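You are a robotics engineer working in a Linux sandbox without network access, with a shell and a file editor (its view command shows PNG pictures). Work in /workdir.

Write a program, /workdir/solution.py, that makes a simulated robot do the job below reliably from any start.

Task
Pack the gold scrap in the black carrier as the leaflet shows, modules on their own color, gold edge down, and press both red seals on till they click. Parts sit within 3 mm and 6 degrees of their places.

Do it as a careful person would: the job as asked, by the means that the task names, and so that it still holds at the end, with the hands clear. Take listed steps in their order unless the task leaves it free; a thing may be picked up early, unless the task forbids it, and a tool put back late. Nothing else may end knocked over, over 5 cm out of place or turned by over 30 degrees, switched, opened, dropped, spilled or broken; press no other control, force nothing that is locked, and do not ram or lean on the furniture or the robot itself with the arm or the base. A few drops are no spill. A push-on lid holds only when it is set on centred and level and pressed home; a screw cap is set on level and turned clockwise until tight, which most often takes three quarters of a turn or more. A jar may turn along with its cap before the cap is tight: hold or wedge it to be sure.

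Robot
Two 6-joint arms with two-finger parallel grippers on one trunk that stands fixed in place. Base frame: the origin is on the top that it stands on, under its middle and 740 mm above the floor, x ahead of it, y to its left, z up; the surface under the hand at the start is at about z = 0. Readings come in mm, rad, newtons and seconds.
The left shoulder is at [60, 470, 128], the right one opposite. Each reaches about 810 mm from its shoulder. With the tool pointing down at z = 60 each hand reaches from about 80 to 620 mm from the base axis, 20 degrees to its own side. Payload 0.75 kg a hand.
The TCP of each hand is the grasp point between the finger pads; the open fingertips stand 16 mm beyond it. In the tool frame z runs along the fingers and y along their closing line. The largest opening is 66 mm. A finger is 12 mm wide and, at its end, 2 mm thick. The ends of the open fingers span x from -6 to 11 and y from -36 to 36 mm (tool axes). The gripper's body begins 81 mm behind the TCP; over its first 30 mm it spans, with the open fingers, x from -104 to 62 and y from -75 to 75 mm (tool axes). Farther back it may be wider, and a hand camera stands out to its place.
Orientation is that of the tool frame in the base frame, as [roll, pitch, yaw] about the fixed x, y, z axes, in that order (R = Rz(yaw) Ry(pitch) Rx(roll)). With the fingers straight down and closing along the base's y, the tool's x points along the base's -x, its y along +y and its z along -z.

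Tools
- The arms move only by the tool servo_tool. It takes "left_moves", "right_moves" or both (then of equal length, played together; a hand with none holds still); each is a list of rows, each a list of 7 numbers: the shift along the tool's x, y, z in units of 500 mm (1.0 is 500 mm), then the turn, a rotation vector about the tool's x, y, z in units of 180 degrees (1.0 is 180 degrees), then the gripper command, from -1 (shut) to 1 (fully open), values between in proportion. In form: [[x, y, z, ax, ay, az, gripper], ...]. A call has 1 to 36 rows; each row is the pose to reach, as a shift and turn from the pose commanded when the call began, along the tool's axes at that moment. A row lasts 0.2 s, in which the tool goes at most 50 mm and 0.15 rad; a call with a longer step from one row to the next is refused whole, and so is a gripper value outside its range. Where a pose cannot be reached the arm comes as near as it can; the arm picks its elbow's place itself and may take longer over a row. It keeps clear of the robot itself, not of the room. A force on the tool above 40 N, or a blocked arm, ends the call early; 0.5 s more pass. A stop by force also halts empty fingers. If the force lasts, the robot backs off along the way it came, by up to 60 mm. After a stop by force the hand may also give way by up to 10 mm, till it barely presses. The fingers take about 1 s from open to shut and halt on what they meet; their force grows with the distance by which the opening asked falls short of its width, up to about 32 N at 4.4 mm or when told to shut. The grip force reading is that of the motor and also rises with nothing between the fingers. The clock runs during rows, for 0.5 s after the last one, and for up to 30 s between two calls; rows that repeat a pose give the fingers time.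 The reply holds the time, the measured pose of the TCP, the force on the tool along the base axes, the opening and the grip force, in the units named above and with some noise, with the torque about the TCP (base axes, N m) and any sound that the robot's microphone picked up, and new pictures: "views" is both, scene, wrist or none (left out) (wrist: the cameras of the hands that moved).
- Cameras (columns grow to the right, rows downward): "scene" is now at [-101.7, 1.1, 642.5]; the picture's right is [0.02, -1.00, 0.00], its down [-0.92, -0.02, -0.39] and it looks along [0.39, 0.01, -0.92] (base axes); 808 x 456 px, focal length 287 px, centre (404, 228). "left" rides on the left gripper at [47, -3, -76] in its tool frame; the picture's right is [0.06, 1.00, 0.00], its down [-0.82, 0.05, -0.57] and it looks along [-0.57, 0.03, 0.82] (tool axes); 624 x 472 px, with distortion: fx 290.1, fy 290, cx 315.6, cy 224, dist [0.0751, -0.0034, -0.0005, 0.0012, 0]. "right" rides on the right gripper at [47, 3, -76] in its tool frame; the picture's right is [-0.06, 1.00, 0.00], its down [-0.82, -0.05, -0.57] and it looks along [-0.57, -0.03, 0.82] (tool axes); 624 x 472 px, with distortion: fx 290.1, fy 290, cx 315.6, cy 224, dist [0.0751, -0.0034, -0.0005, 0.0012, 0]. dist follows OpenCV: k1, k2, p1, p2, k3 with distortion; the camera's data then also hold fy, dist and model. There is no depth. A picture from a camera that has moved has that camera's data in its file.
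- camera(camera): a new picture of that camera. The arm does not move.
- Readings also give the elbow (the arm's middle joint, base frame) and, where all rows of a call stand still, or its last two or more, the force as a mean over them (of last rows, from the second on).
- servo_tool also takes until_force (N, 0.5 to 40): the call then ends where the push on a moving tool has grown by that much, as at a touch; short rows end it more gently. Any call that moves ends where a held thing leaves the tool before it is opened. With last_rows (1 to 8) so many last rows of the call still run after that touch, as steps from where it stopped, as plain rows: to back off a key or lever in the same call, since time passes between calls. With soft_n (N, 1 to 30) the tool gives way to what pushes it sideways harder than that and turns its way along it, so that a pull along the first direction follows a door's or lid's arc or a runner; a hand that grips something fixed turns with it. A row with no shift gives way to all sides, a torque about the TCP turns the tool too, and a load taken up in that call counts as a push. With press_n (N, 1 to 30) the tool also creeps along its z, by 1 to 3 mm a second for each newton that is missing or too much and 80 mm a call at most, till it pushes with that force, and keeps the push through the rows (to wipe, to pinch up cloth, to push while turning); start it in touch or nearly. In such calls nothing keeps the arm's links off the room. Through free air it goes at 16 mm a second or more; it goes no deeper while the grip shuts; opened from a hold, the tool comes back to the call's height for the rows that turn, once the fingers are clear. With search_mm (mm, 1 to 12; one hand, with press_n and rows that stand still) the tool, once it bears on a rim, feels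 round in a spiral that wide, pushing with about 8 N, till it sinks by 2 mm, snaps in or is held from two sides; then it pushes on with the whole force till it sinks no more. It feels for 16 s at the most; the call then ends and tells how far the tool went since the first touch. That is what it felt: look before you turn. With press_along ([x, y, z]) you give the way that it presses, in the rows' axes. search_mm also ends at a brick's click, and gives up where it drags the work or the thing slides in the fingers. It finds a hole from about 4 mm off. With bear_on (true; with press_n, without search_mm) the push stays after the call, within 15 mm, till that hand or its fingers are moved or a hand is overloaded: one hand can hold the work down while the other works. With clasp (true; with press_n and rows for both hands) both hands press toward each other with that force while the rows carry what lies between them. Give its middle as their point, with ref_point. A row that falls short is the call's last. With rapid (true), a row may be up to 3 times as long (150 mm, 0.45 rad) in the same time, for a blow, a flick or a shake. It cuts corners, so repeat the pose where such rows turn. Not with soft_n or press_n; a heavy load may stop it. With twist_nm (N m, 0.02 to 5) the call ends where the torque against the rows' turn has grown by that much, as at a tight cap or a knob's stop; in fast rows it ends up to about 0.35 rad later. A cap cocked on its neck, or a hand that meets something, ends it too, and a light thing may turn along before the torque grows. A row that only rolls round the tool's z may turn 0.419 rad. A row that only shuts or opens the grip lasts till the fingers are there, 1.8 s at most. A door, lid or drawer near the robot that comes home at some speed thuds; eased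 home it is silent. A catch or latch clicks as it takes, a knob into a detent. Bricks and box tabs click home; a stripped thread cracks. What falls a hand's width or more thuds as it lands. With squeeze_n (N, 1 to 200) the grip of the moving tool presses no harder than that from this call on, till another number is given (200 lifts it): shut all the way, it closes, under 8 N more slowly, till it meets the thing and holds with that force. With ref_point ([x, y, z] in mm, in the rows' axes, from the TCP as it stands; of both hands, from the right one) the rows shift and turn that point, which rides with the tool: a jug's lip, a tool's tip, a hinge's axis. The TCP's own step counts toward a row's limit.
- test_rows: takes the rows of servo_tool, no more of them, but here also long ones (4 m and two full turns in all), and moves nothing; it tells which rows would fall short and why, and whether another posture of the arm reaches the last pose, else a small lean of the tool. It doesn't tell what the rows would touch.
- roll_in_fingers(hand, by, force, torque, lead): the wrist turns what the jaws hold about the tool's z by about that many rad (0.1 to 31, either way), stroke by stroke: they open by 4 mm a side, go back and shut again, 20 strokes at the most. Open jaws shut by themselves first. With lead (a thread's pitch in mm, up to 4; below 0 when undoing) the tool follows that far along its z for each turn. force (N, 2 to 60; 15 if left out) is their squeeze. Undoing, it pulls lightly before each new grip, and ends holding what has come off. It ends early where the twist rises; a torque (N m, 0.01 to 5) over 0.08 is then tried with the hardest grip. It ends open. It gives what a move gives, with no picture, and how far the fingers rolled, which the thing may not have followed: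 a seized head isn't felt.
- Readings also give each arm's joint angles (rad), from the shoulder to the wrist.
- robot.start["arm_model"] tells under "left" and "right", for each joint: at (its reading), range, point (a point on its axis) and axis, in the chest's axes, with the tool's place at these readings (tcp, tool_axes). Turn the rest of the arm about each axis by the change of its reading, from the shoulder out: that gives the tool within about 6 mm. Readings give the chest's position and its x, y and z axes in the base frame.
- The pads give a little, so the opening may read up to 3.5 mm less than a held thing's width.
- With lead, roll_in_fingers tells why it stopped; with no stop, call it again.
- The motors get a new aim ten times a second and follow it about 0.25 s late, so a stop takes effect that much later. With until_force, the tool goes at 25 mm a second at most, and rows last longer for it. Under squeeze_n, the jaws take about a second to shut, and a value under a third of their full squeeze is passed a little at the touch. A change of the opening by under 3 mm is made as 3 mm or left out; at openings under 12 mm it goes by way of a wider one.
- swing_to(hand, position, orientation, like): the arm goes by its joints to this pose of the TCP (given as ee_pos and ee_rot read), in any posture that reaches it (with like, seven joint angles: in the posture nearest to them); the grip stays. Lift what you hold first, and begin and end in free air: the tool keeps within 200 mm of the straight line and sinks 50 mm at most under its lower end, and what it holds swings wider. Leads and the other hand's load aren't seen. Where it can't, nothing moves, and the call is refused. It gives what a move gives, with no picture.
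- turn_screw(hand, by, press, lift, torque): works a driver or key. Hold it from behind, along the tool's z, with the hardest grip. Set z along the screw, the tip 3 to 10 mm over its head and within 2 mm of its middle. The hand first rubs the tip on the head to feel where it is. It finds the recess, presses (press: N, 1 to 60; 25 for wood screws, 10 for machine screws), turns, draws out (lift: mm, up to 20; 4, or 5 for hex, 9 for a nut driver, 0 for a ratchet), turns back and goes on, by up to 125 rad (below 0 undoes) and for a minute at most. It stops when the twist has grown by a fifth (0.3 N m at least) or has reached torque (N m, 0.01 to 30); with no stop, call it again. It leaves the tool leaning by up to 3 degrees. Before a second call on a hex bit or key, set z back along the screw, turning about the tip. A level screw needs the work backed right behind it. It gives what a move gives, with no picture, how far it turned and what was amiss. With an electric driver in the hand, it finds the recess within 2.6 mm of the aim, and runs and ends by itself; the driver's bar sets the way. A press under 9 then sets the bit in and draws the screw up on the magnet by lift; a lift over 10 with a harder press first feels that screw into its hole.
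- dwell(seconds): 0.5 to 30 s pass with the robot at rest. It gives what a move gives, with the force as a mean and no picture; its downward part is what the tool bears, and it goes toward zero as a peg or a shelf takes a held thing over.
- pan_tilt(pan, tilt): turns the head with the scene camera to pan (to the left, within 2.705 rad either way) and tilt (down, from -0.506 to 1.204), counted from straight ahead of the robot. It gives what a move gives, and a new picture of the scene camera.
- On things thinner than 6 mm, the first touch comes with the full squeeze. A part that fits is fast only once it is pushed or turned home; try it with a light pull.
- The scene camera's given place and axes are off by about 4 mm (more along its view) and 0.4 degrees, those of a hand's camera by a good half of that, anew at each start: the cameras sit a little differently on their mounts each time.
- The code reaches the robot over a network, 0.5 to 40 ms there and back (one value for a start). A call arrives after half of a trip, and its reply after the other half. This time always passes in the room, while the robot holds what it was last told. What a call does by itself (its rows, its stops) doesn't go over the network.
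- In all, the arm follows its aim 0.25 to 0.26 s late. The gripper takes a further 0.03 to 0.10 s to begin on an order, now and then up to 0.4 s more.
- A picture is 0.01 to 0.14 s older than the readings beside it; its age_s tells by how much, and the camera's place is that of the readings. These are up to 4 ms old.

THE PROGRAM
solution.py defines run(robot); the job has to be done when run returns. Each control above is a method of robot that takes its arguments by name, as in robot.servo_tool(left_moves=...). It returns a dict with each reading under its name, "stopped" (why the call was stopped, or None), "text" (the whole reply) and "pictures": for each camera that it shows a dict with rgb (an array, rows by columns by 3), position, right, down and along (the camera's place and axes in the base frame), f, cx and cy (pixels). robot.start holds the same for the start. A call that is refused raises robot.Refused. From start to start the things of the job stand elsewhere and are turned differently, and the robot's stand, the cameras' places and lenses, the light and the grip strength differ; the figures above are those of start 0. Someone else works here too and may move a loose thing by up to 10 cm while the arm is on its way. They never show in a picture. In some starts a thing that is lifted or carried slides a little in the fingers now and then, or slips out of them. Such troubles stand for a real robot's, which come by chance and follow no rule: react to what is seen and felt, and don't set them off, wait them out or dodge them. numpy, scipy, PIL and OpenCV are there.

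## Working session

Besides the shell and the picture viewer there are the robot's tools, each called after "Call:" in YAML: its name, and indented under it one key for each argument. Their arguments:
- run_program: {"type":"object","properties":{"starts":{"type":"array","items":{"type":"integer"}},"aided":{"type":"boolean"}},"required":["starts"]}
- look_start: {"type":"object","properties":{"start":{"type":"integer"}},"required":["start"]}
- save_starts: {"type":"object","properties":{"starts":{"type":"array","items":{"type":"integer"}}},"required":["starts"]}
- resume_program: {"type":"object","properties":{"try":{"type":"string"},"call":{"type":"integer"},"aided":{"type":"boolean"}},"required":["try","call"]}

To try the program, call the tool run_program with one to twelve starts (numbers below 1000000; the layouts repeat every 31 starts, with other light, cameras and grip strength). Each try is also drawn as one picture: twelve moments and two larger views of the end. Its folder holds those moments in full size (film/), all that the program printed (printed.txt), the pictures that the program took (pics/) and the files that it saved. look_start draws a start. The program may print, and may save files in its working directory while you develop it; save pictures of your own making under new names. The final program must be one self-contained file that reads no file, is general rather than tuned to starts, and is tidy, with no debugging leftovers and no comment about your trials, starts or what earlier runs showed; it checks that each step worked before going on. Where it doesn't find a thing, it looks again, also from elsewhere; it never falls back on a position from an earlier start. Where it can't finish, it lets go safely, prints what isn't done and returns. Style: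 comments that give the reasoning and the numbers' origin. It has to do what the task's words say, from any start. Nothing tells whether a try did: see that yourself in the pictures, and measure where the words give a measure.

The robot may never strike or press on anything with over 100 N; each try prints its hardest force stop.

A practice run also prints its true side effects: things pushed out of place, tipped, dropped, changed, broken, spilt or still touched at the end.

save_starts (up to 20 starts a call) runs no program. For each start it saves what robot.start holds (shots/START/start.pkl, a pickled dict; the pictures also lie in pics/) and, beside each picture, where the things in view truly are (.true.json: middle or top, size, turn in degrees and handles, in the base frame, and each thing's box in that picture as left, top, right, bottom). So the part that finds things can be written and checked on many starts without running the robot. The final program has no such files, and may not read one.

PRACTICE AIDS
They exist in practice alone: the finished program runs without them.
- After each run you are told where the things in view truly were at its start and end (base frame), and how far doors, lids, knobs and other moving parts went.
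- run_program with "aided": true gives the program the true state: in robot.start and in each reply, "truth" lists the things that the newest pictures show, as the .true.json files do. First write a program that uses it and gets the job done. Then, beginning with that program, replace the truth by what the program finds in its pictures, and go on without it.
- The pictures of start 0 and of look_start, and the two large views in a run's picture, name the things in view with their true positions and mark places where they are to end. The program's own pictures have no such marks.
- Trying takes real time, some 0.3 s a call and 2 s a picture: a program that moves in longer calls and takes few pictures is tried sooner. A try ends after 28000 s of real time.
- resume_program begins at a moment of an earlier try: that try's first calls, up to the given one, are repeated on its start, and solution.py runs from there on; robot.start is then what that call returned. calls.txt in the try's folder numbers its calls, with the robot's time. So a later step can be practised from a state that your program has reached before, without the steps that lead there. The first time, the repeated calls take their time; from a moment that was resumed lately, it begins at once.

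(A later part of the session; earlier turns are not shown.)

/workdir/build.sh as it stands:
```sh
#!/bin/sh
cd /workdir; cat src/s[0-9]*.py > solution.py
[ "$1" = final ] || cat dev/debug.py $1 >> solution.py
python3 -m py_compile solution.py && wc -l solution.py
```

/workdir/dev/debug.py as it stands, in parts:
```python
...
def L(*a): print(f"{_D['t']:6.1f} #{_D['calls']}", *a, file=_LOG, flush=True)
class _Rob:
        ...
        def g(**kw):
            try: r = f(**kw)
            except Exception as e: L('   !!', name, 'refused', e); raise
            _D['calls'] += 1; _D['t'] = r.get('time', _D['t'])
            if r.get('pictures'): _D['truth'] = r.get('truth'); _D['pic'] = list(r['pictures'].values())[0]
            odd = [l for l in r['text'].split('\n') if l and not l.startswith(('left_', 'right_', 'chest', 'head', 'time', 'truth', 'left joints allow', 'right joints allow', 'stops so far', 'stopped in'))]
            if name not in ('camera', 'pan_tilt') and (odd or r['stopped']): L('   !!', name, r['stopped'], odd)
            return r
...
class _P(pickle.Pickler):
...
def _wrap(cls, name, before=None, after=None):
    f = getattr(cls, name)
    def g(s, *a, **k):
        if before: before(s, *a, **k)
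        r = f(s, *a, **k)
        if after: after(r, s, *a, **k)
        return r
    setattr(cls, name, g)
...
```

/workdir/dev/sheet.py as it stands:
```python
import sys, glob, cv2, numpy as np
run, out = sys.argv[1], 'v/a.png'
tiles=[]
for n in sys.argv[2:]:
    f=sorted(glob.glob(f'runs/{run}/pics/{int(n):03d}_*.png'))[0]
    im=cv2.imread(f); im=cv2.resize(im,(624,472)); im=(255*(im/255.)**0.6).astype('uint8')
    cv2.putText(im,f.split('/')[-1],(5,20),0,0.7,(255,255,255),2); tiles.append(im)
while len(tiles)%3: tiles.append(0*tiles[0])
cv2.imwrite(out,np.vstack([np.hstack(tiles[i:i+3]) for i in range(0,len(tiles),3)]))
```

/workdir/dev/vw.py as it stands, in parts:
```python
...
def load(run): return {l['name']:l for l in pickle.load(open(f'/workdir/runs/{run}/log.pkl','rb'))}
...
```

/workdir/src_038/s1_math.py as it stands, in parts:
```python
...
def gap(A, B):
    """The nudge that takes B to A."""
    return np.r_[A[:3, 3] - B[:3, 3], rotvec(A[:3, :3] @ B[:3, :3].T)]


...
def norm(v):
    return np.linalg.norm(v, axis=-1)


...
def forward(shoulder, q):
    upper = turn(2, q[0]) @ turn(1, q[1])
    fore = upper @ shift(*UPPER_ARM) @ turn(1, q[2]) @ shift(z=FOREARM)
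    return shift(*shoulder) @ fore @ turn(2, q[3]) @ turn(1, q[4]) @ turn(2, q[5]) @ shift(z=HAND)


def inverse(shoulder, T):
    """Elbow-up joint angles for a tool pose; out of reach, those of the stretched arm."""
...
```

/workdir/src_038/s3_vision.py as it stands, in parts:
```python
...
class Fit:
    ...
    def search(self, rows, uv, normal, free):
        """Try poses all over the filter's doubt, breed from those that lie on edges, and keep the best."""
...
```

View /workdir/v/a.png

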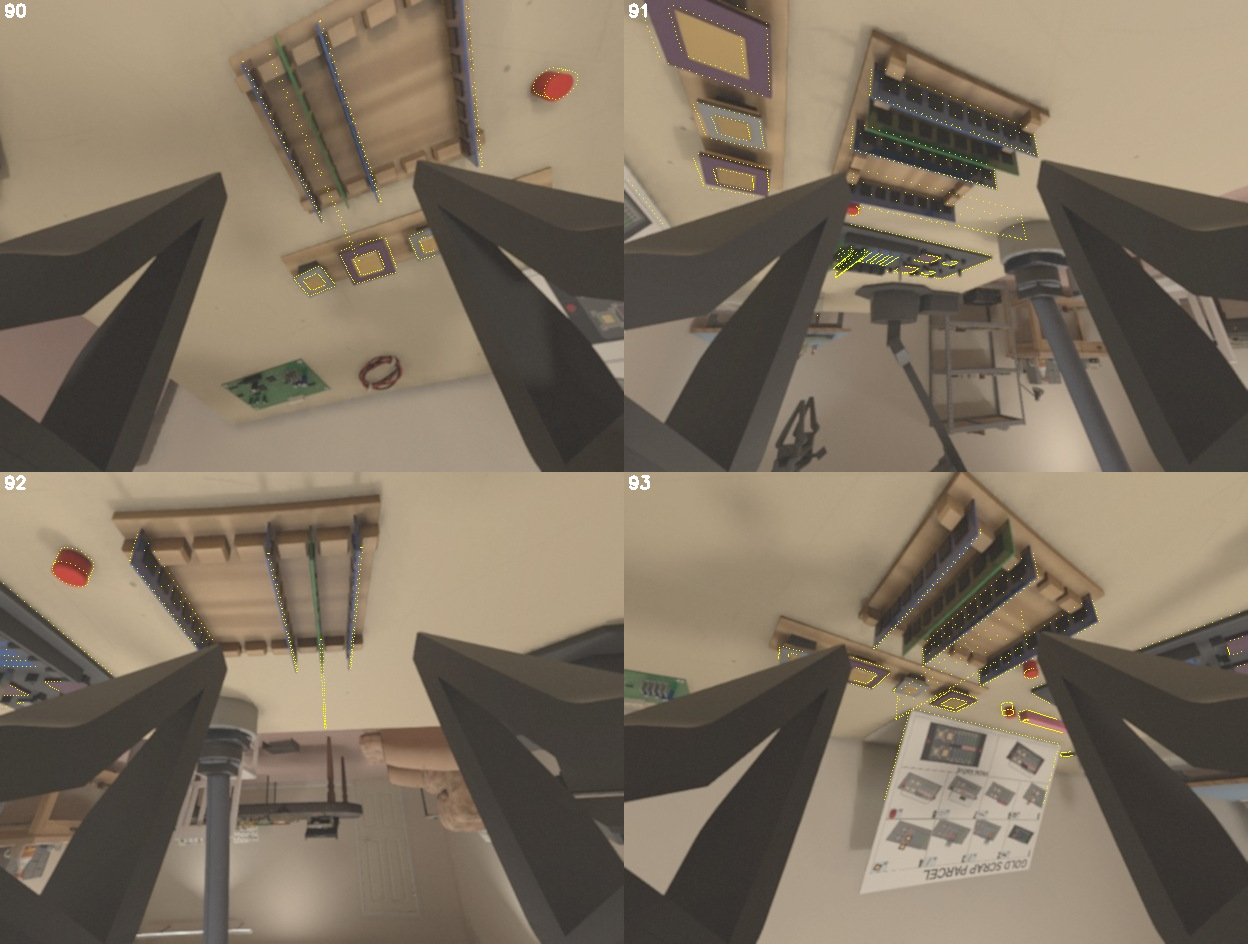

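```bash
cd /workdir && ls runs/041_start335/pics/*.png | xargs -n1 basename | sed 's/.png//' | tr '\n' ' '; echo; cat runs/041_start335/pics/003_scene.json | head -c 600
```

```text
000_left 000_right 000_scene 003_scene 007_left 009_left 016_right 018_right 021_right 023_right 026_right 031_scene 033_right 036_right 038_right 043_scene 045_right 049_right 054_right 057_right 061_right 065_right 069_right 071_right 075_right 088_left 089_right 092_left 093_right 096_left 097_right 099_left 1001_right 1002_left 1006_right 1007_left 1009_right 100_right 1010_left 1016_right 1017_left 1019_right 1020_left 1022_right 1023_left 1026_right 1027_left 102_left 1030_right 1031_left 1034_right 1035_left 1039_right 103_right 1040_left 1044_right 1045_left 1049_right 1050_left 1053_right 1054_left 106_left 107_right 112_left 113_right 122_right 132_right 135_right 140_right 144_right 146_right 149_right 151_right 153_right 155_right 161_right 164_right 174_right 176_right 180_right 182_right 184_right 186_right 188_right 190_right 192_right 195_right 197_right 202_right 204_right 215_left 216_right 218_left 219_right 225_left 226_right 228_left 229_right 231_left 232_right 234_left 235_right 237_left 238_right 240_left 241_right 244_left 245_right 250_left 251_right 254_right 269_left 270_right 272_left 273_right 275_left 276_right 278_left 279_right 282_left 283_right 285_left 286_right 290_left 291_right 293_left 294_right 296_left 297_right 299_left 300_right 305_left 306_right 309_right 324_left 325_right 327_left 328_right 333_left 334_right 337_left 338_right 340_left 341_right 345_left 346_right 348_left 349_right 351_left 352_right 354_left 355_right 360_left 361_right 363_right 370_right 377_right 379_right 382_right 384_right 386_right 389_right 391_right 394_right 396_right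 398_right 401_right 404_right 407_right 412_right 415_right 423_right 426_right 428_right 430_right 432_right 434_right 436_right 438_right 440_right 443_right 448_right 450_right 457_right 460_right 462_right 464_right 466_right 470_right 475_right 478_right 485_right 488_right 490_right 492_right 494_right 500_right 504_right 511_right 517_left 518_right 520_left 521_right 523_left 524_right 526_left 527_right 532_left 533_right 536_left 543_left 553_right 554_left 556_right 557_left 564_right 565_left 567_right 568_left 573_right 574_left 576_right 577_left 580_right 581_left 584_right 585_left 588_right 589_left 592_right 593_left 596_right 597_left 601_right 602_left 606_right 607_left 615_right 616_left 618_right 619_left 629_left 638_left 641_left 648_left 654_right 655_left 657_right 658_left 668_right 669_left 671_right 672_left 682_right 683_left 685_right 686_left 695_left 703_left 707_scene 709_left 712_left 716_left 720_left 728_left 734_right 735_left 737_right 738_left 744_right 745_left 749_right 750_left 752_right 753_left 756_right 757_left 760_right 761_left 764_right 765_left 768_right 769_left 772_right 773_left 776_right 777_left 781_right 782_left 790_right 791_left 793_right 794_left 796_right 797_left 800_right 801_left 807_right 808_left 810_right 811_left 814_right 815_left 819_right 820_left 823_right 824_left 827_right 828_left 831_right 832_left 835_right 836_left 839_right 840_left 849_right 850_left 853_right 854_left 858_right 859_left 862_right 863_left 866_right 867_left 869_right 870_left 872_right 873_left 875_right 876_left 879_right 880_left 883_right 884_left 887_right 888_left 891_right 892_left 895_right 896_left 899_right 900_left 903_right 904_left 909_left 917_left 924_scene 926_left 929_left 933_left 936_left 943_left 948_right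 949_left 951_right 952_left 962_right 963_left 965_right 966_left 970_right 971_left 973_right 974_left 977_right 978_left 981_right 982_left 985_right 986_left 989_right 990_left 993_right 994_left 997_right 998_left 
{"position": [-99.9, -0.0, 644.0], "right": [-0.0003, -1.0, 0.0], "down": [-0.9124, 0.0003, -0.4093], "along": [0.4093, -0.0001, -0.9124], "f": 354.8, "cx": 404.0, "cy": 228.0, "age_s": 0.053}
```

```bash
cd /workdir && python3 dev/sheet.py 041_start335 305 306 360 361 511 526 527 532 533
```

```text
(no output)
```

View /workdir/v/a.png

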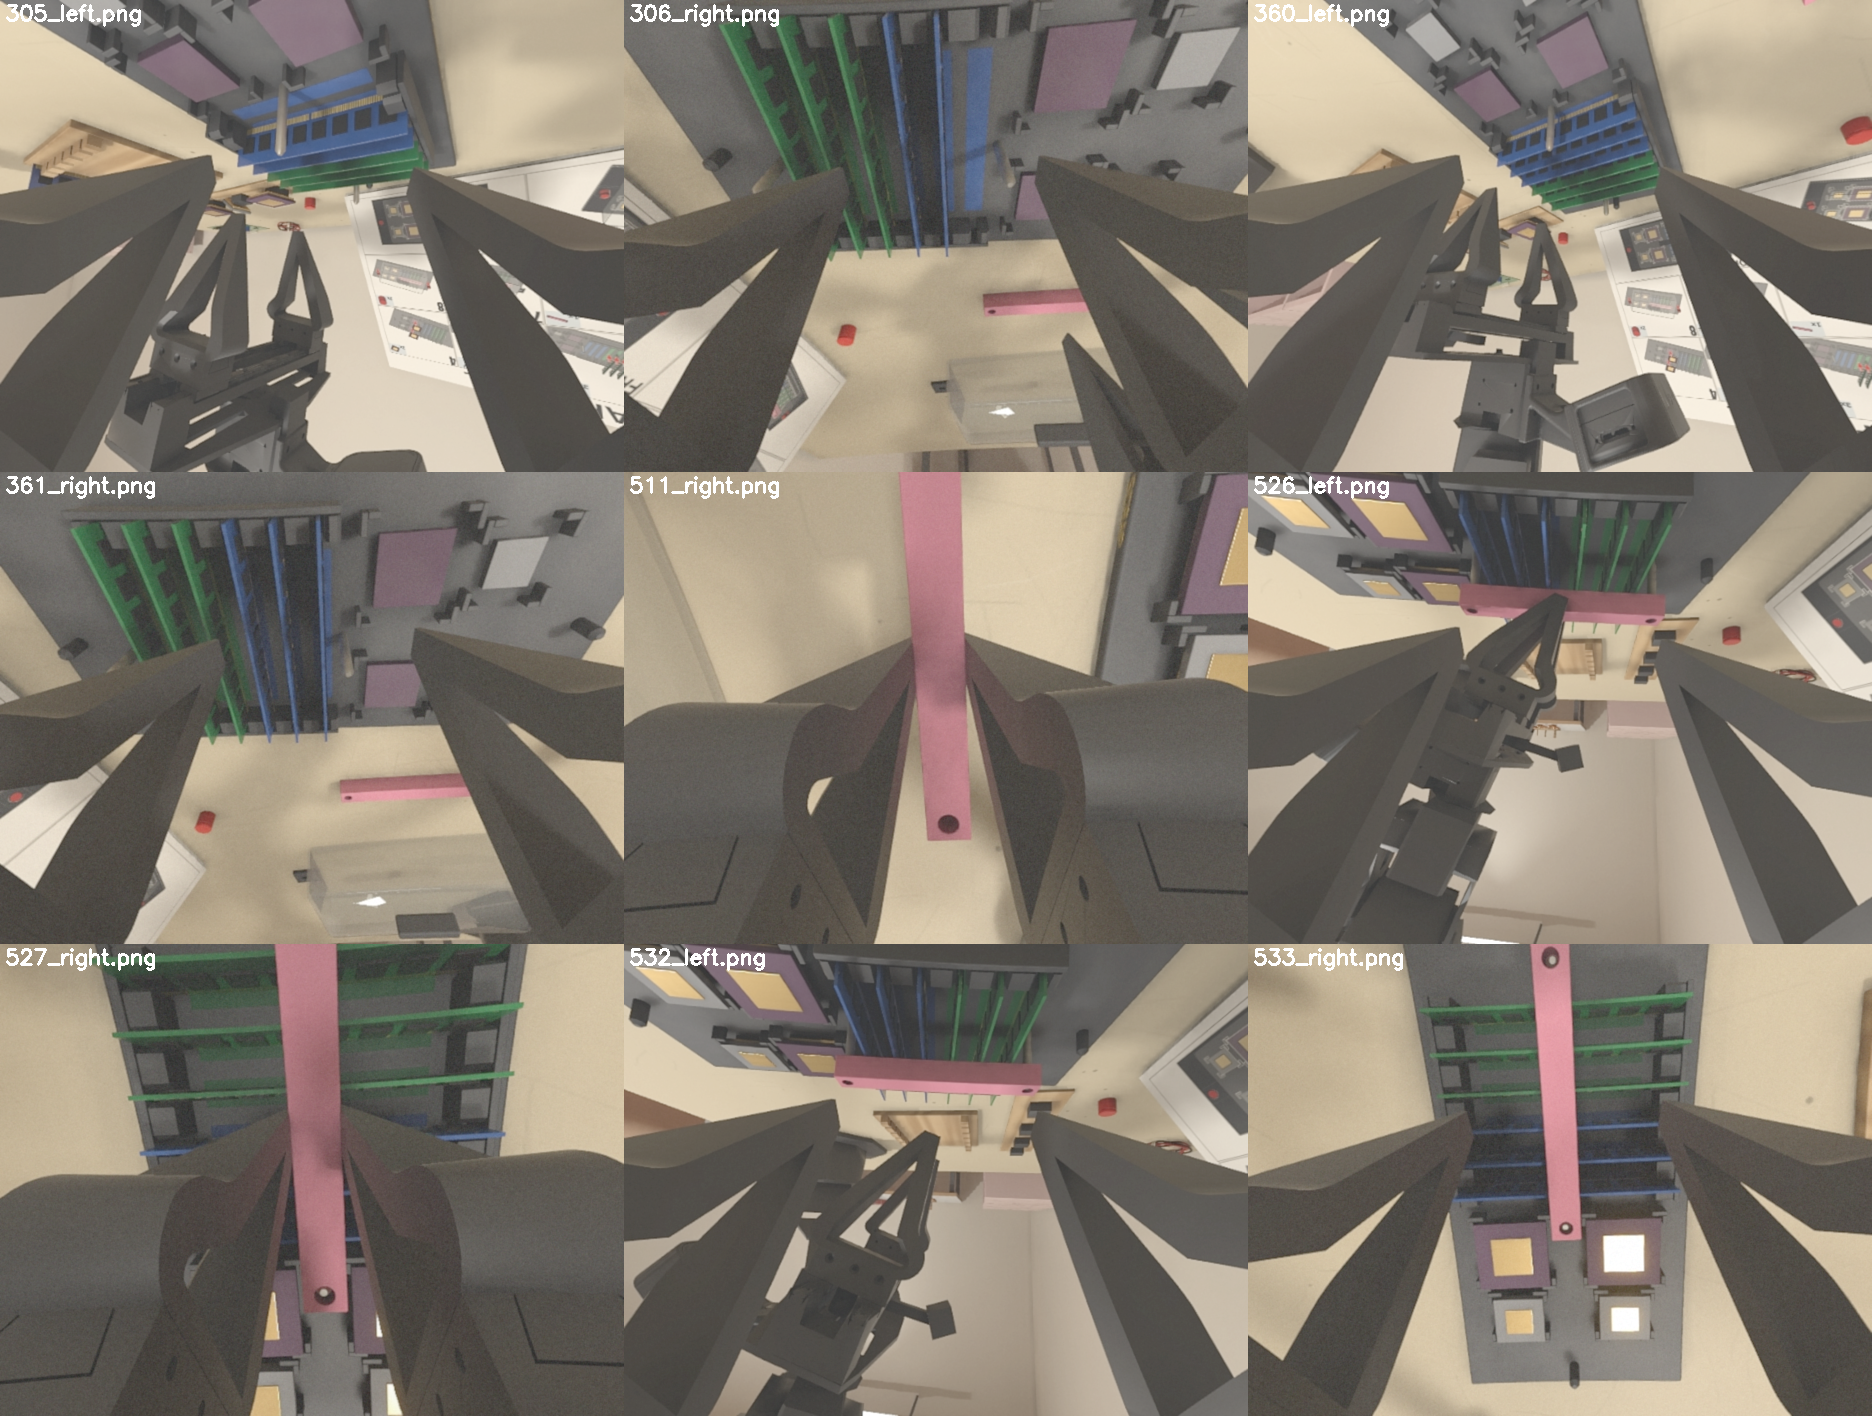

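```bash
cd /workdir && python3 dev/sheet.py 041_start335 536 543 553 554 556 557 564 565 567 568 573 574
```

```text
(no output)
```

View /workdir/v/a.png

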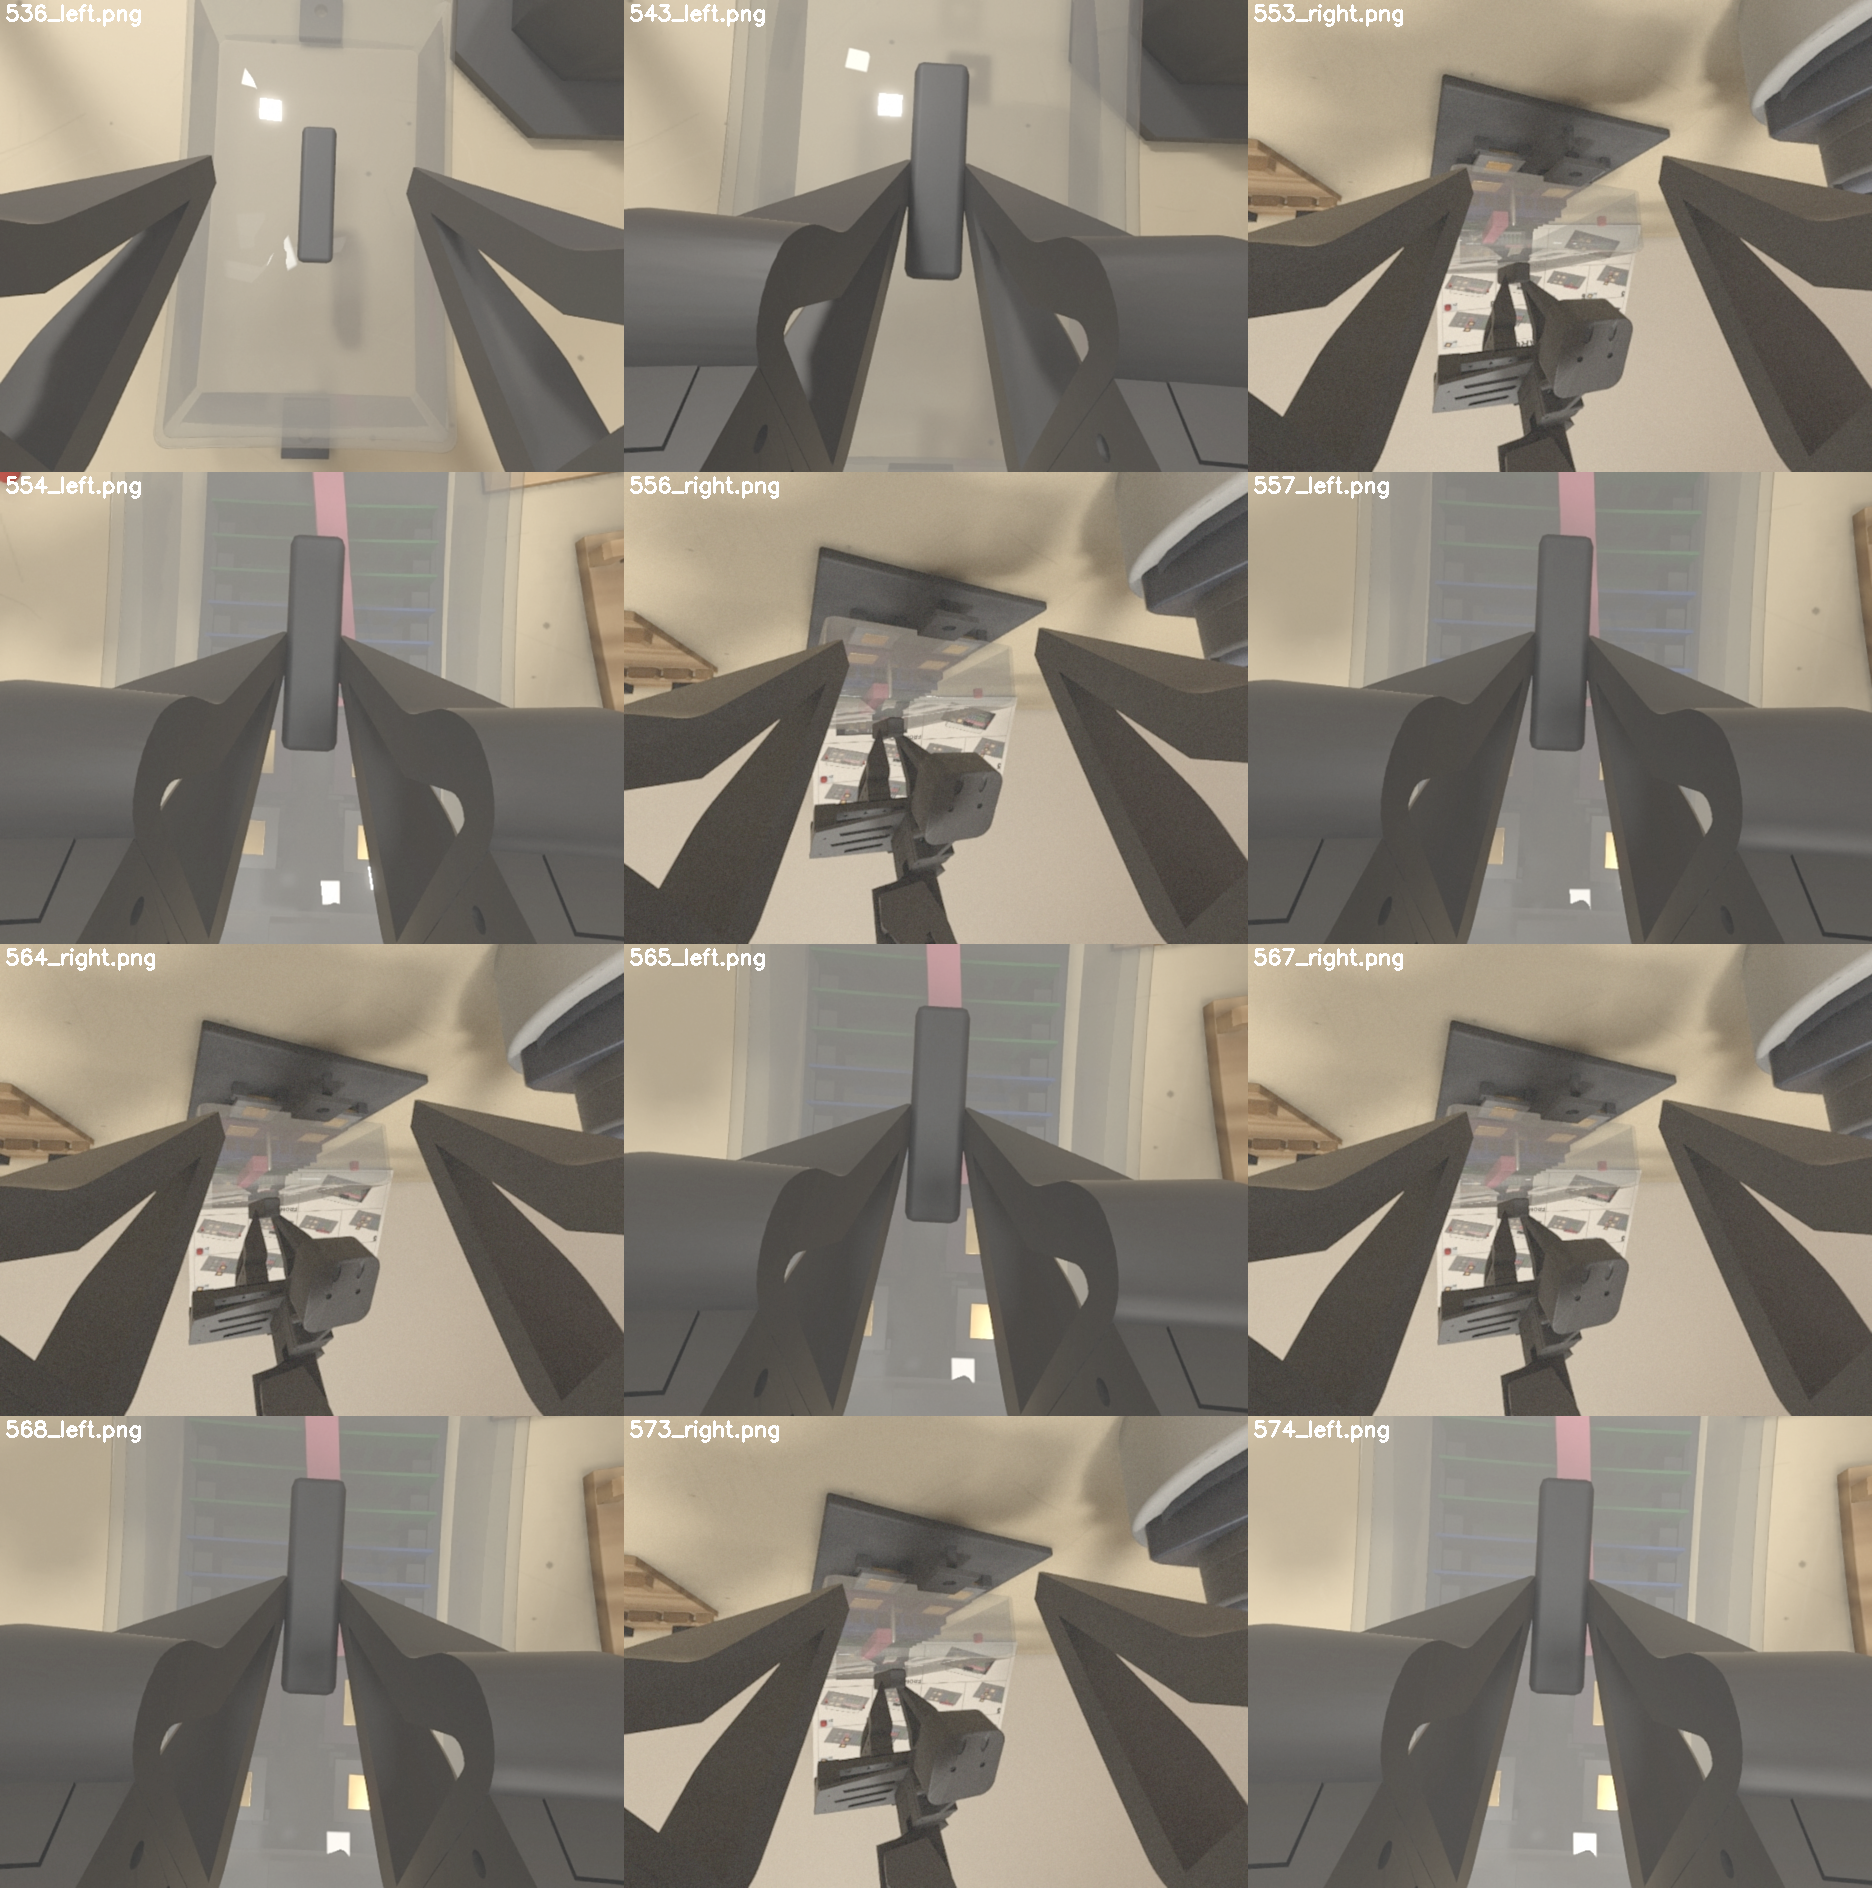

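```bash
cd /workdir && sed -n 484,512p runs/041_start335/calls.txt | tr '\n' ';'; echo; for n in 532_left 533_right 536_left 543_left 553_right 554_left 557_left 565_left; do python3 -c "
import json;d=json.load(open('runs/041_start335/pics/$n.json'));print('$n',d['position'],d['along'],d['right'])"; done; cat dev/resume.py dev/exp.py dev/lib.py; ls runs | grep -E "start(25|56|87|118|149|180)$"; cp solution.py final_039.py
```

```text
484 869.4 s camera;485 870.9 s servo_tool;486 872.0 s servo_tool;487 873.8 s servo_tool;488 874.9 s servo_tool;489 874.9 s camera;490 874.9 s camera;491 880.7 s servo_tool;492 882.2 s servo_tool;493 882.2 s camera;494 883.6 s servo_tool;495 886.1 s servo_tool;496 888.8 s servo_tool;497 889.7 s servo_tool;498 890.9 s servo_tool;499 892.6 s servo_tool;500 892.6 s camera;501 897.1 s servo_tool;502 901.0 s servo_tool;503 901.9 s swing_to;504 916.2 s servo_tool;505 920.5 s servo_tool;506 922.2 s servo_tool;507 930.2 s servo_tool;508 932.1 s servo_tool;509 932.1 s camera;510 932.1 s camera;511 935.2 s servo_tool;512 935.2 s camera;
532_left [361.7, 79.8, 148.6] [-0.0841, -0.9857, -0.1456] [0.9943, -0.0733, -0.0776]
533_right [332.4, -109.8, 201.2] [-0.1752, 0.0449, -0.9836] [-0.1702, -0.9853, -0.0147]
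536_left [253.7, 261.4, 218.9] [-0.0912, 0.0052, -0.9959] [-0.1093, 0.9939, 0.0152]
543_left [251.6, 263.2, 217.2] [-0.093, 0.0166, -0.9955] [-0.1095, 0.9936, 0.0268]
553_right [-56.4, -141.1, 110.9] [0.9223, 0.3635, -0.1308] [-0.3563, 0.9313, 0.0758]
554_left [256.0, -99.4, 202.3] [0.0411, -0.0364, -0.9985] [-0.082, -0.9961, 0.0328]
557_left [262.5, -100.0, 184.0] [-0.0088, -0.044, -0.999] [-0.0792, -0.9958, 0.0445]
565_left [263.7, -97.5, 192.1] [-0.0051, -0.0724, -0.9974] [-0.0725, -0.9947, 0.0725]

# ---- resume from a saved look ----
class _U(pickle.Unpickler):
    def persistent_load(s, p):
        if p == 'robot': return None
        k, n = p.split(' ', 1)
        return globals()[n] if k == 'class' else SHAPES.get(n)
def _resumed(robot, folder, look):
    d = _U(open(f'/workdir/runs/{folder}/st{look:03d}.pkl', 'rb')).load(); cell = d['cell']
    cell.robot = robot; _D['cell'] = cell; _D['n'] = look; _D['calls'] = d['call']
    for a in cell.arms: a.call = cell.call; a.reply = robot.start; a.shape = gripper_shape(a.width)
    p = Packer.__new__(Packer); p.cell, p.kalman, p.watchers, p.setbacks = cell, cell.kalman, [], 0
    p.steps = list(STEPS)[sum(t.packed for t in cell.things):]
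    return p
def _carry_on(p):
    cell = p.cell
    while p.steps:
        kind, seat = p.steps[0]
        goal = (cell.carrier.world() @ seat)[:3, 3]
        thing = min((t for t in cell.all(kind) if not t.packed), key=lambda t: (t.lost, norm(t.centre() - goal)))
        cell.clicked = False
        p.persist(p.pack, thing, seat)
        p.steps.pop(0)
    p.finish()
def _run(robot):
    _carry_on(_resumed(robot, *open('/workdir/dev/exp.txt').read().split()[:1], int(open('/workdir/dev/exp.txt').read().split()[1])))
"""loads the src parts as one module S, plus truth and drawing helpers"""
import glob,types,json,pickle,sys,time,numpy as np,cv2
sys.path.insert(0,'/workdir/dev')
from vw import *
np.set_printoptions(suppress=True,precision=2,linewidth=200)
S=types.ModuleType('S'); sys.modules['S']=S
for f in sorted(glob.glob('/workdir/src/s[0-9]*.py')): exec(compile(open(f).read(),f,'exec'),S.__dict__)
NAMES={'shipping carrier':'carrier','memory module':'module','large ceramic chip':'large chip','small ceramic chip':'small chip','keeper bar':'bar','carrier lid':'lid','press seal':'seal','packing leaflet':'leaflet'}
def shot(s):
    return pickle.load(open(f'/workdir/shots/{s}/start.pkl','rb')),json.load(open(f'/workdir/shots/{s}/pics/000_scene.true.json'))['things']
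def campose(p):
    return S.pose(S.Rotation.from_matrix(np.array([p['right'],p['down'],p['along']]).T).as_matrix(),p['position'])
def yaw(T): return np.degrees(np.arctan2(T[1,0],T[0,0]))
def overlay(view,things,k=1,g=0.7,col=(0,255,255)):
    im=cv2.resize(gam(np.ascontiguousarray(view.rgb[:,:,::-1]),g),None,fx=k,fy=k,interpolation=cv2.INTER_CUBIC)
    for t in things:
        X=S.inv(view.world())@t.world()
        rows,uv,n=view.outline(t.shape,X,[(S.inv(view.world())@o.world(),o.shape.boxes) for o in things+view.hands if o is not t],masked=t.kind!='fingers')
        for u in uv: cv2.circle(im,tuple(int(round(c)) for c in (u+.5)*k-.5),0 if k<2 else 1,col,-1)
    return im
class _U(pickle.Unpickler):
    def persistent_load(s,p):
        if p=='robot': return None
        k,n=p.split(' ',1)
        return getattr(S,n) if k=='class' else S.SHAPES.get(n)
def restore(run,n):
    """cell, view (as Cell.look/overview would give it), record"""
    d=_U(open(f'/workdir/runs/{run}'+f'/st{n:03d}.pkl','rb')).load(); c=d['cell']; [setattr(x,'shape',S.gripper_shape(x.width)) for x in c.arms]; [t.__dict__.setdefault('shunned',[]) for t in c.things]; p=d['pic']; p['rgb']=cv2.imdecode(p['rgb'],1)
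    if d['side']=='scene':
        C=S.camera_pose(p); v=S.View(p,lambda x=None:C@S.nudged(S.EYE,(c.kalman.x if x is None else x)[c.head_error]),c.head_error)
    else:
        a=d['arm']=c.arms[d['side']=='right']
        v=S.View(p,lambda x=None:a.world(x)@a.camera_mount(x),np.r_[a.unknowns(),a.mount_error],[c.other(a)]); v.mask_fingers(a.camera_mount(),max(a.width,0))
    return c,v,d
def fmt(T): return f"{T[:3,3].round(1)} yaw {yaw(T):.1f} tilt {np.degrees(np.arccos(np.clip(T[2,2],-1,1))):.1f}"
009_start25
015_start25
016_start25
017_start25
018_start25
023_start56
032_start118
037_start149
```

```bash
cd /workdir && cat > solution.py <<'E'
def run(robot):
    r = robot.pan_tilt(pan=0.0, tilt=1.15)
    print(r["left_ee_pos"], r["left_ee_rot"], r["left_joint angles"], r["right_ee_pos"])
    for t in (r["truth"] if isinstance(r["truth"], list) else r["truth"]["things"]):
        if t["name"] in ("keeper bar", "carrier lid", "shipping carrier"):
            print(t["name"], t["centre"], t["yaw"], t["tilt"])
E
```

```text
(no output)
```

Call:
resume_program:
  try: "041_start335"
  call: 504
  aided: true

```text
start 335: the program ran to its end; ended at 917 s after 1 calls; force stops 0; side effects: gl lid is still touched; picture: runs/042_start335/film.png
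truly, at the start (base frame, mm): shipping carrier middle [282.0, -104.0, 26.0], turned 171.0 degrees; memory module middle [285.0, -331.0, 23.0], turned -90.0 degrees; memory module middle [285.0, -409.0, 23.0], turned -90.0 degrees; memory module middle [285.0, -357.0, 23.0], turned -90.0 degrees; memory module middle [285.0, -435.0, 23.0], turned -90.0 degrees; memory module middle [285.0, -305.0, 23.0], turned -90.0 degrees; memory module middle [285.0, -383.0, 23.0], turned -90.0 degrees; large ceramic chip middle [428.0, -278.0, 20.0], turned -83.0 degrees; large ceramic chip middle [431.0, -420.0, 20.0], turned -93.0 degrees; small ceramic chip middle [435.0, -363.0, 17.0], turned -86.0 degrees; small ceramic chip middle [420.0, -480.0, 20.0], turned -95.0 degrees; keeper bar middle [225.0, 72.0, 8.0], turned -5.0 degrees; carrier lid middle [226.0, 269.0, 37.0], turned -179.0 degrees; press seal middle [450.0, 92.0, 9.0], turned -78.0 degrees; press seal middle [504.0, -270.0, 9.0], turned -147.0 degrees
truly, at the end (base frame, mm): shipping carrier middle [282.0, -105.0, 26.0], turned 171.0 degrees; memory module middle [381.0, -120.0, 23.0], turned 171.0 degrees; memory module middle [341.0, -115.0, 23.0], turned 171.0 degrees; memory module middle [361.0, -118.0, 23.0], turned 171.0 degrees; memory module middle [282.0, -105.0, 23.0], turned -9.0 degrees; memory module middle [321.0, -112.0, 23.0], turned -9.0 degrees; memory module middle [302.0, -108.0, 23.0], turned 171.0 degrees; large ceramic chip middle [240.0, -60.0, 18.0], turned 82.0 degrees; large ceramic chip middle [229.0, -135.0, 18.0], turned 81.0 degrees; small ceramic chip middle [189.0, -53.0, 18.0], turned 171.0 degrees; small ceramic chip middle [178.0, -128.0, 18.0], turned 171.0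 degrees; keeper bar middle [332.0, -113.0, 46.0], turned -8.0 degrees; carrier lid middle [153.0, 181.0, 270.0], turned 94.0 degrees; press seal middle [450.0, 92.0, 9.0], turned -78.0 degrees; press seal middle [504.0, -270.0, 9.0], turned -147.0 degrees
[142.8, 180.4, 309.6] [3.059, -0.326, 1.74] [1.356, 0.044, 0.0, 1.281, -0.115, 2.136, -0.105] [241.3, -526.0, 256.4]
shipping carrier [282.0, -105.0, 26.0] 171.0 0
keeper bar [332.0, -113.0, 46.0] -8.0 0
carrier lid [153.0, 181.0, 270.0] 94.0 21
```

Call:
resume_program:
  try: "041_start335"
  call: 505
  aided: true

```text
start 335: the program ran to its end; ended at 921 s after 1 calls; force stops 0; side effects: gl lid is still touched; picture: runs/043_start335/film.png
truly, at the start (base frame, mm): shipping carrier middle [282.0, -104.0, 26.0], turned 171.0 degrees; memory module middle [285.0, -331.0, 23.0], turned -90.0 degrees; memory module middle [285.0, -409.0, 23.0], turned -90.0 degrees; memory module middle [285.0, -357.0, 23.0], turned -90.0 degrees; memory module middle [285.0, -435.0, 23.0], turned -90.0 degrees; memory module middle [285.0, -305.0, 23.0], turned -90.0 degrees; memory module middle [285.0, -383.0, 23.0], turned -90.0 degrees; large ceramic chip middle [428.0, -278.0, 20.0], turned -83.0 degrees; large ceramic chip middle [431.0, -420.0, 20.0], turned -93.0 degrees; small ceramic chip middle [435.0, -363.0, 17.0], turned -86.0 degrees; small ceramic chip middle [420.0, -480.0, 20.0], turned -95.0 degrees; keeper bar middle [225.0, 72.0, 8.0], turned -5.0 degrees; carrier lid middle [226.0, 269.0, 37.0], turned -179.0 degrees; press seal middle [450.0, 92.0, 9.0], turned -78.0 degrees; press seal middle [504.0, -270.0, 9.0], turned -147.0 degrees
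truly, at the end (base frame, mm): shipping carrier middle [282.0, -105.0, 26.0], turned 171.0 degrees; memory module middle [282.0, -105.0, 23.0], turned -9.0 degrees; large ceramic chip middle [240.0, -60.0, 18.0], turned 82.0 degrees; large ceramic chip middle [229.0, -135.0, 18.0], turned 81.0 degrees; small ceramic chip middle [189.0, -53.0, 18.0], turned 171.0 degrees; small ceramic chip middle [178.0, -128.0, 18.0], turned 171.0 degrees; carrier lid middle [268.0, -61.0, 118.0], turned -3.0 degrees; press seal middle [450.0, 92.0, 9.0], turned -78.0 degrees; press seal middle [504.0, -270.0, 9.0], turned -147.0 degrees; packing leaflet middle [600.0, 4.0, 133.0], turned -89.0 degrees
[256.1, -69.8, 154.5] [-2.941, -0.571, -0.166] [1.421, 0.904, 0.0, 0.49, -0.613, 1.74, -1.937] [241.2, -525.9, 256.3]
shipping carrier [282.0, -105.0, 26.0] 171.0 0
carrier lid [268.0, -61.0, 118.0] -3.0 13
```

Call:
resume_program:
  try: "041_start335"
  call: 506
  aided: true

```text
start 335: the program ran to its end; ended at 923 s after 1 calls; force stops 0; side effects: gl lid is still touched; picture: runs/044_start335/film.png
truly, at the start (base frame, mm): shipping carrier middle [282.0, -104.0, 26.0], turned 171.0 degrees; memory module middle [285.0, -331.0, 23.0], turned -90.0 degrees; memory module middle [285.0, -409.0, 23.0], turned -90.0 degrees; memory module middle [285.0, -357.0, 23.0], turned -90.0 degrees; memory module middle [285.0, -435.0, 23.0], turned -90.0 degrees; memory module middle [285.0, -305.0, 23.0], turned -90.0 degrees; memory module middle [285.0, -383.0, 23.0], turned -90.0 degrees; large ceramic chip middle [428.0, -278.0, 20.0], turned -83.0 degrees; large ceramic chip middle [431.0, -420.0, 20.0], turned -93.0 degrees; small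 ceramic chip middle [435.0, -363.0, 17.0], turned -86.0 degrees; small ceramic chip middle [420.0, -480.0, 20.0], turned -95.0 degrees; keeper bar middle [225.0, 72.0, 8.0], turned -5.0 degrees; carrier lid middle [226.0, 269.0, 37.0], turned -179.0 degrees; press seal middle [450.0, 92.0, 9.0], turned -78.0 degrees; press seal middle [504.0, -270.0, 9.0], turned -147.0 degrees
truly, at the end (base frame, mm): shipping carrier middle [282.0, -105.0, 26.0], turned 171.0 degrees; memory module middle [381.0, -120.0, 23.0], turned 171.0 degrees; memory module middle [361.0, -118.0, 23.0], turned 171.0 degrees; large ceramic chip middle [229.0, -135.0, 18.0], turned 81.0 degrees; small ceramic chip middle [189.0, -53.0, 18.0], turned 171.0 degrees; small ceramic chip middle [178.0, -128.0, 18.0], turned 171.0 degrees; keeper bar middle [332.0, -116.0, 52.0], turned -7.0 degrees; carrier lid middle [284.0, -104.0, 72.0], turned -9.0 degrees; press seal middle [450.0, 92.0, 9.0], turned -78.0 degrees; press seal middle [504.0, -270.0, 9.0], turned -147.0 degrees; packing leaflet middle [600.0, 4.0, 133.0], turned -89.0 degrees
[264.6, -102.1, 112.1] [-3.142, -0.654, -0.127] [1.421, 0.841, 0.0, 0.775, -0.642, 1.368, -1.766] [241.3, -525.7, 256.3]
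shipping carrier [282.0, -105.0, 26.0] 171.0 0
keeper bar [332.0, -116.0, 52.0] -7.0 7
carrier lid [284.0, -104.0, 72.0] -9.0 3
```

```bash
cd /workdir && cat > solution.py <<'E'
def run(robot):
    print(robot.start["stopped"]); print(robot.start["text"][:2500])
E
```

```text
(no output)
```

Call:
resume_program:
  try: "041_start335"
  call: 504
  aided: false

```text
start 335: the program ran to its end; ended at 916 s after 0 calls; force stops 0; side effects: gl lid is still touched; picture: runs/045_start335/film.png
truly, at the start (base frame, mm): shipping carrier middle [282.0, -104.0, 26.0], turned 171.0 degrees; memory module middle [285.0, -331.0, 23.0], turned -90.0 degrees; memory module middle [285.0, -409.0, 23.0], turned -90.0 degrees; memory module middle [285.0, -357.0, 23.0], turned -90.0 degrees; memory module middle [285.0, -435.0, 23.0], turned -90.0 degrees; memory module middle [285.0, -305.0, 23.0], turned -90.0 degrees; memory module middle [285.0, -383.0, 23.0], turned -90.0 degrees; large ceramic chip middle [428.0, -278.0, 20.0], turned -83.0 degrees; large ceramic chip middle [431.0, -420.0, 20.0], turned -93.0 degrees; small ceramic chip middle [435.0, -363.0, 17.0], turned -86.0 degrees; small ceramic chip middle [420.0, -480.0, 20.0], turned -95.0 degrees; keeper bar middle [225.0, 72.0, 8.0], turned -5.0 degrees; carrier lid middle [226.0, 269.0, 37.0], turned -179.0 degrees; press seal middle [450.0, 92.0, 9.0], turned -78.0 degrees; press seal middle [504.0, -270.0, 9.0], turned -147.0 degrees
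truly, at the end (base frame, mm): shipping carrier middle [282.0, -105.0, 26.0], turned 171.0 degrees; memory module middle [381.0, -120.0, 23.0], turned 171.0 degrees; memory module middle [341.0, -115.0, 23.0], turned 171.0 degrees; memory module middle [361.0, -118.0, 23.0], turned 171.0 degrees; memory module middle [282.0, -105.0, 23.0], turned -9.0 degrees; memory module middle [321.0, -112.0, 23.0], turned -9.0 degrees; memory module middle [302.0, -108.0, 23.0], turned 171.0 degrees; large ceramic chip middle [240.0, -60.0, 18.0], turned 82.0 degrees; large ceramic chip middle [229.0, -135.0, 18.0], turned 81.0 degrees; small ceramic chip middle [189.0, -53.0, 18.0], turned 171.0 degrees; small ceramic chip middle [178.0, -128.0, 18.0], turned 171.0 degrees; keeper bar middle [332.0, -113.0, 46.0], turned -8.0 degrees; carrier lid middle [153.0, 181.0, 270.0], turned 94.0 degrees; press seal middle [450.0, 92.0, 9.0], turned -78.0 degrees; press seal middle [504.0, -270.0, 9.0], turned -147.0 degrees
None
time: 916.2
left_ee_pos: [142.5, 180.4, 309.5]
left_ee_rot: [3.061, -0.326, 1.74]
left_force: [-0.7, 2.3, -5.0]
left_moment: [0.0, -0.01, 0.03]
left_width: 17.6
left_grasp_force: 33.3
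left_joint angles: [1.356, 0.044, 0.0, 1.281, -0.113, 2.136, -0.105]
left_elbow: [74.9, 399.0, 425.0]
right_ee_pos: [241.3, -526.0, 256.4]
right_ee_rot: [-3.136, -0.011, 2.836]
right_force: [1.0, -0.7, -0.5]
right_moment: [-0.03, -0.01, -0.05]
right_width: 65.8
right_grasp_force: 0.1
right_joint angles: [-0.293, -0.546, 0.0, 1.981, -0.005, 1.719, 0.01]
right_elbow: [-41.0, -440.0, 415.2]
left joints allow a turn about the tool's z of: [2.793, -3.142]
chest position: [0.2, -0.1, 127.9]
chest axes: [[1.0, 0.0, 0.0], [0.0, 1.0, 0.0], [0.0, 0.0, 1.0]]
head pan, tilt: [0.0, 1.148]
```

```bash
cd /workdir && cp final_039.py solution.py && python3 - <<'E'
import pickle
s=pickle.load(open('shots/0/start.pkl','rb'))
m=s['arm_model']
for side in ('left','right'):
    print(side, {k:v for k,v in m[side].items() if k in('range','at')})
E
ls runs/037_start149 | head -5; ls runs/*/log.txt | wc -l; ls runs/*/st001.pkl | wc -l
```

```text
left {'at': [1.11771, 0.68574, 0.0, 0.60423, 0.00105, 1.8764, 1.10811], 'range': [[-3.05433, 3.05433], [-1.81514, 1.22173], [0.0, 0.0], [0.03491, 3.10669], [-3.05433, 3.05433], [-1.8326, 2.19911], [-3.05433, 3.05433]]}
right {'at': [0.08552, -0.32027, 0.0, 1.76819, -0.0014, 1.71042, 0.08308], 'range': [[-3.05433, 3.05433], [-1.81514, 1.22173], [0.0, 0.0], [0.03491, 3.10669], [-3.05433, 3.05433], [-1.8326, 2.19911], [-3.05433, 3.05433]]}
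87
84
```

```bash
cd /workdir && python3 - <<'E'
import glob,re,numpy as np
rows=[]
for f in sorted(glob.glob('runs/0[23]*/log.txt')):
    prev=''
    for l in open(f):
        m=re.search(r'approach (\w) miss \[([^\]]*)\]',l)
        if m:
            v=np.array(m.group(2).split(),float); rows.append((np.linalg.norm(v[:3]),f.split('/')[1],l.strip()[:130]))
d=np.array([r[0] for r in rows]); print(len(d),np.percentile(d,[50,90,99,99.9]))
for r in sorted(rows,reverse=True)[:25]: print(r[1],r[2])
E
cat >> dev/debug.py <<'E'
def _sent(r, s, aims):
    d = inverse(s.shoulder, s.aim) - s.lead - s.q
    Q = np.array([inverse(s.shoulder, T) for T in aims]); g = gap(forward(s.shoulder, s.q + s.lead), s.aim)
    if len(aims) > 5 and abs(Q[0] - Q[-1]).max() > 0.15 or norm(g[:3]) > 12: L(f"  sent {s.side[0]} n{len(aims)} lag {(d * 1e3).round(0)} mm {g[:3].round(0)} |{norm(g[:3]):.0f}| q {Q[-1]} q4max {Q[:, 4].max():.2f} q4min {Q[:, 4].min():.2f} held {s.held and s.held.kind}")
_wrap(Arm, 'send', after=_sent)
E
./build.sh
```

```text
4018 [ 1.52427031  5.40167076 12.25571648 17.65433813]
023_start52 370.7 #164   approach r miss [  8.75  -1.52 -15.96 -26.75  -1.28  -5.4 ] lead [-3. -2. -2. -1. -2. -0.] q2 0.74
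020_start14 368.4 #210   approach r miss [  5.23  -3.79 -16.76 -28.56   7.25  -5.45] lead [-5. -7. -2. -3. -1.  2.] q2 0.83
024_start68 657.2 #354   approach l miss [ -3.14   1.94 -17.41  21.01  14.29   2.56] lead [-5. -8.  1. -3. -2.  1.] q2 0.67
024_start68 563.8 #297   approach r miss [  1.07  -1.78 -17.61 -27.61   9.01  -9.16] lead [-3. -4. -4. -7.  4. 10.] q2 1.03
024_start63 465.1 #274   approach r miss [  0.06  -2.26 -17.51 -26.81   6.28 -11.04] lead [-5. -4. -1. -7. -3.  8.] q2 1.14
022_start45 525.6 #242   approach r miss [  3.42  -3.96 -16.8  -32.87   5.97   1.97] lead [-1. -5. -1. -1. -2. -3.] q2 0.74
024_start68 509.8 #260   approach r miss [  1.24  -1.2  -17.45 -29.52   1.15  -0.54] lead [-3. -2. -4. -4.  1.  6.] q2 1.02
024_start68 301.0 #137   approach r miss [  0.97  -1.11 -17.41 -28.12  -1.81  -2.93] lead [-3. -5.  1. -6. -4.  8.] q2 0.96
024_start63 253.5 #139   approach r miss [ -1.27  -1.69 -16.85 -26.96   5.92  -7.64] lead [-4. -6. -1. -4. -2.  5.] q2 1.12
024_start63 311.5 #179   approach r miss [ -1.04  -1.81 -16.84 -28.83   3.44  -9.29] lead [-1. -6. -0. -6. -2. 10.] q2 1.06
020_start27 708.4 #402   approach r miss [  3.24   4.48  15.67  27.24 -18.53   1.14] lead [ -0. -12.  -8.  -0.  -0.  -0.] q2 1.11
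021_start29 449.4 #249   approach r miss [  4.59  -3.66 -15.26 -21.05   6.71  -4.83] lead [ -5.  -2.   4.  -2. -11.   1.] q2 0.98
024_start63 627.3 #374   approach r miss [  1.96   3.15  15.6   31.07 -20.79   5.6 ] lead [ -5. -41.  -0.  -3.  -8.  -2.] q2 1.84
024_start63 525.2 #313   approach r miss [ -0.    -2.31 -15.62 -31.76   8.04  -6.08] lead [-8. -8. -2. -2. -1.  0.] q2 1.13
024_start71 211.8 #97   approach r miss [  3.64  -3.61 -14.37 -26.55  11.75   4.75] lead [-4. -2. -1.  1. -2. -4.] q2 0.99
024_start63 163.1 #75   approach r miss [ -0.97  -0.92 -15.   -26.9   10.19  -3.62] lead [ -0. -12.  -8.  -0.  -0.  -0.] q2 1.07
020_start26 336.9 #175   approach r miss [  4.29  -3.32 -13.94 -25.42  11.05  -1.4 ] lead [-5. -5.  3.  4. -5. -7.] q2 0.75
020_start14 297.5 #160   approach r miss [  3.31  -3.47 -13.96 -25.76  12.57  -3.15] lead [-4. -5. -4.  1.  2. -1.] q2 0.75
024_start63 336.9 #197   approach r miss [ -1.59  -0.4  -14.44 -22.67  11.51  -1.23] lead [ -0. -12.  -8.  -0.  -0.  -0.] q2 1.06
022_start31 342.2 #175   approach l miss [  6.06   3.76 -12.51  30.84   4.29  12.27] lead [ 5. -3. -2.  7.  0. -6.] q2 1.06
024_start68 513.7 #263   approach r miss [ -0.07  -3.49 -13.76 -27.18   4.81  -0.97] lead [ -1. -22.   4.  -2.  -4.   7.] q2 1.07
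022_start38 5626.6 #2234   approach l miss [  3.72  -5.79  12.33 -28.52  -9.95   5.8 ] lead [ -0. -12.  -8.  -0.  -0.  -0.] q2 2.04
022_start38 5404.1 #2137   approach r miss [-11.59   1.42  -7.53  -9.68  18.25  12.36] lead [18.  0. 14.  9. -4.  2.] q2 1.21
024_start67 678.5 #360   approach r miss [  5.49  -3.47 -12.18 -21.62   4.77 -16.89] lead [-3. -0.  1. -9. -4. 12.] q2 0.88
020_start26 101.1 #49   approach r miss [  2.     5.84  12.27  28.17 -14.23  -1.33] lead [ -0. -12.  -8.  -0.  -0.  -0.] q2 1.94
2393 solution.py
```

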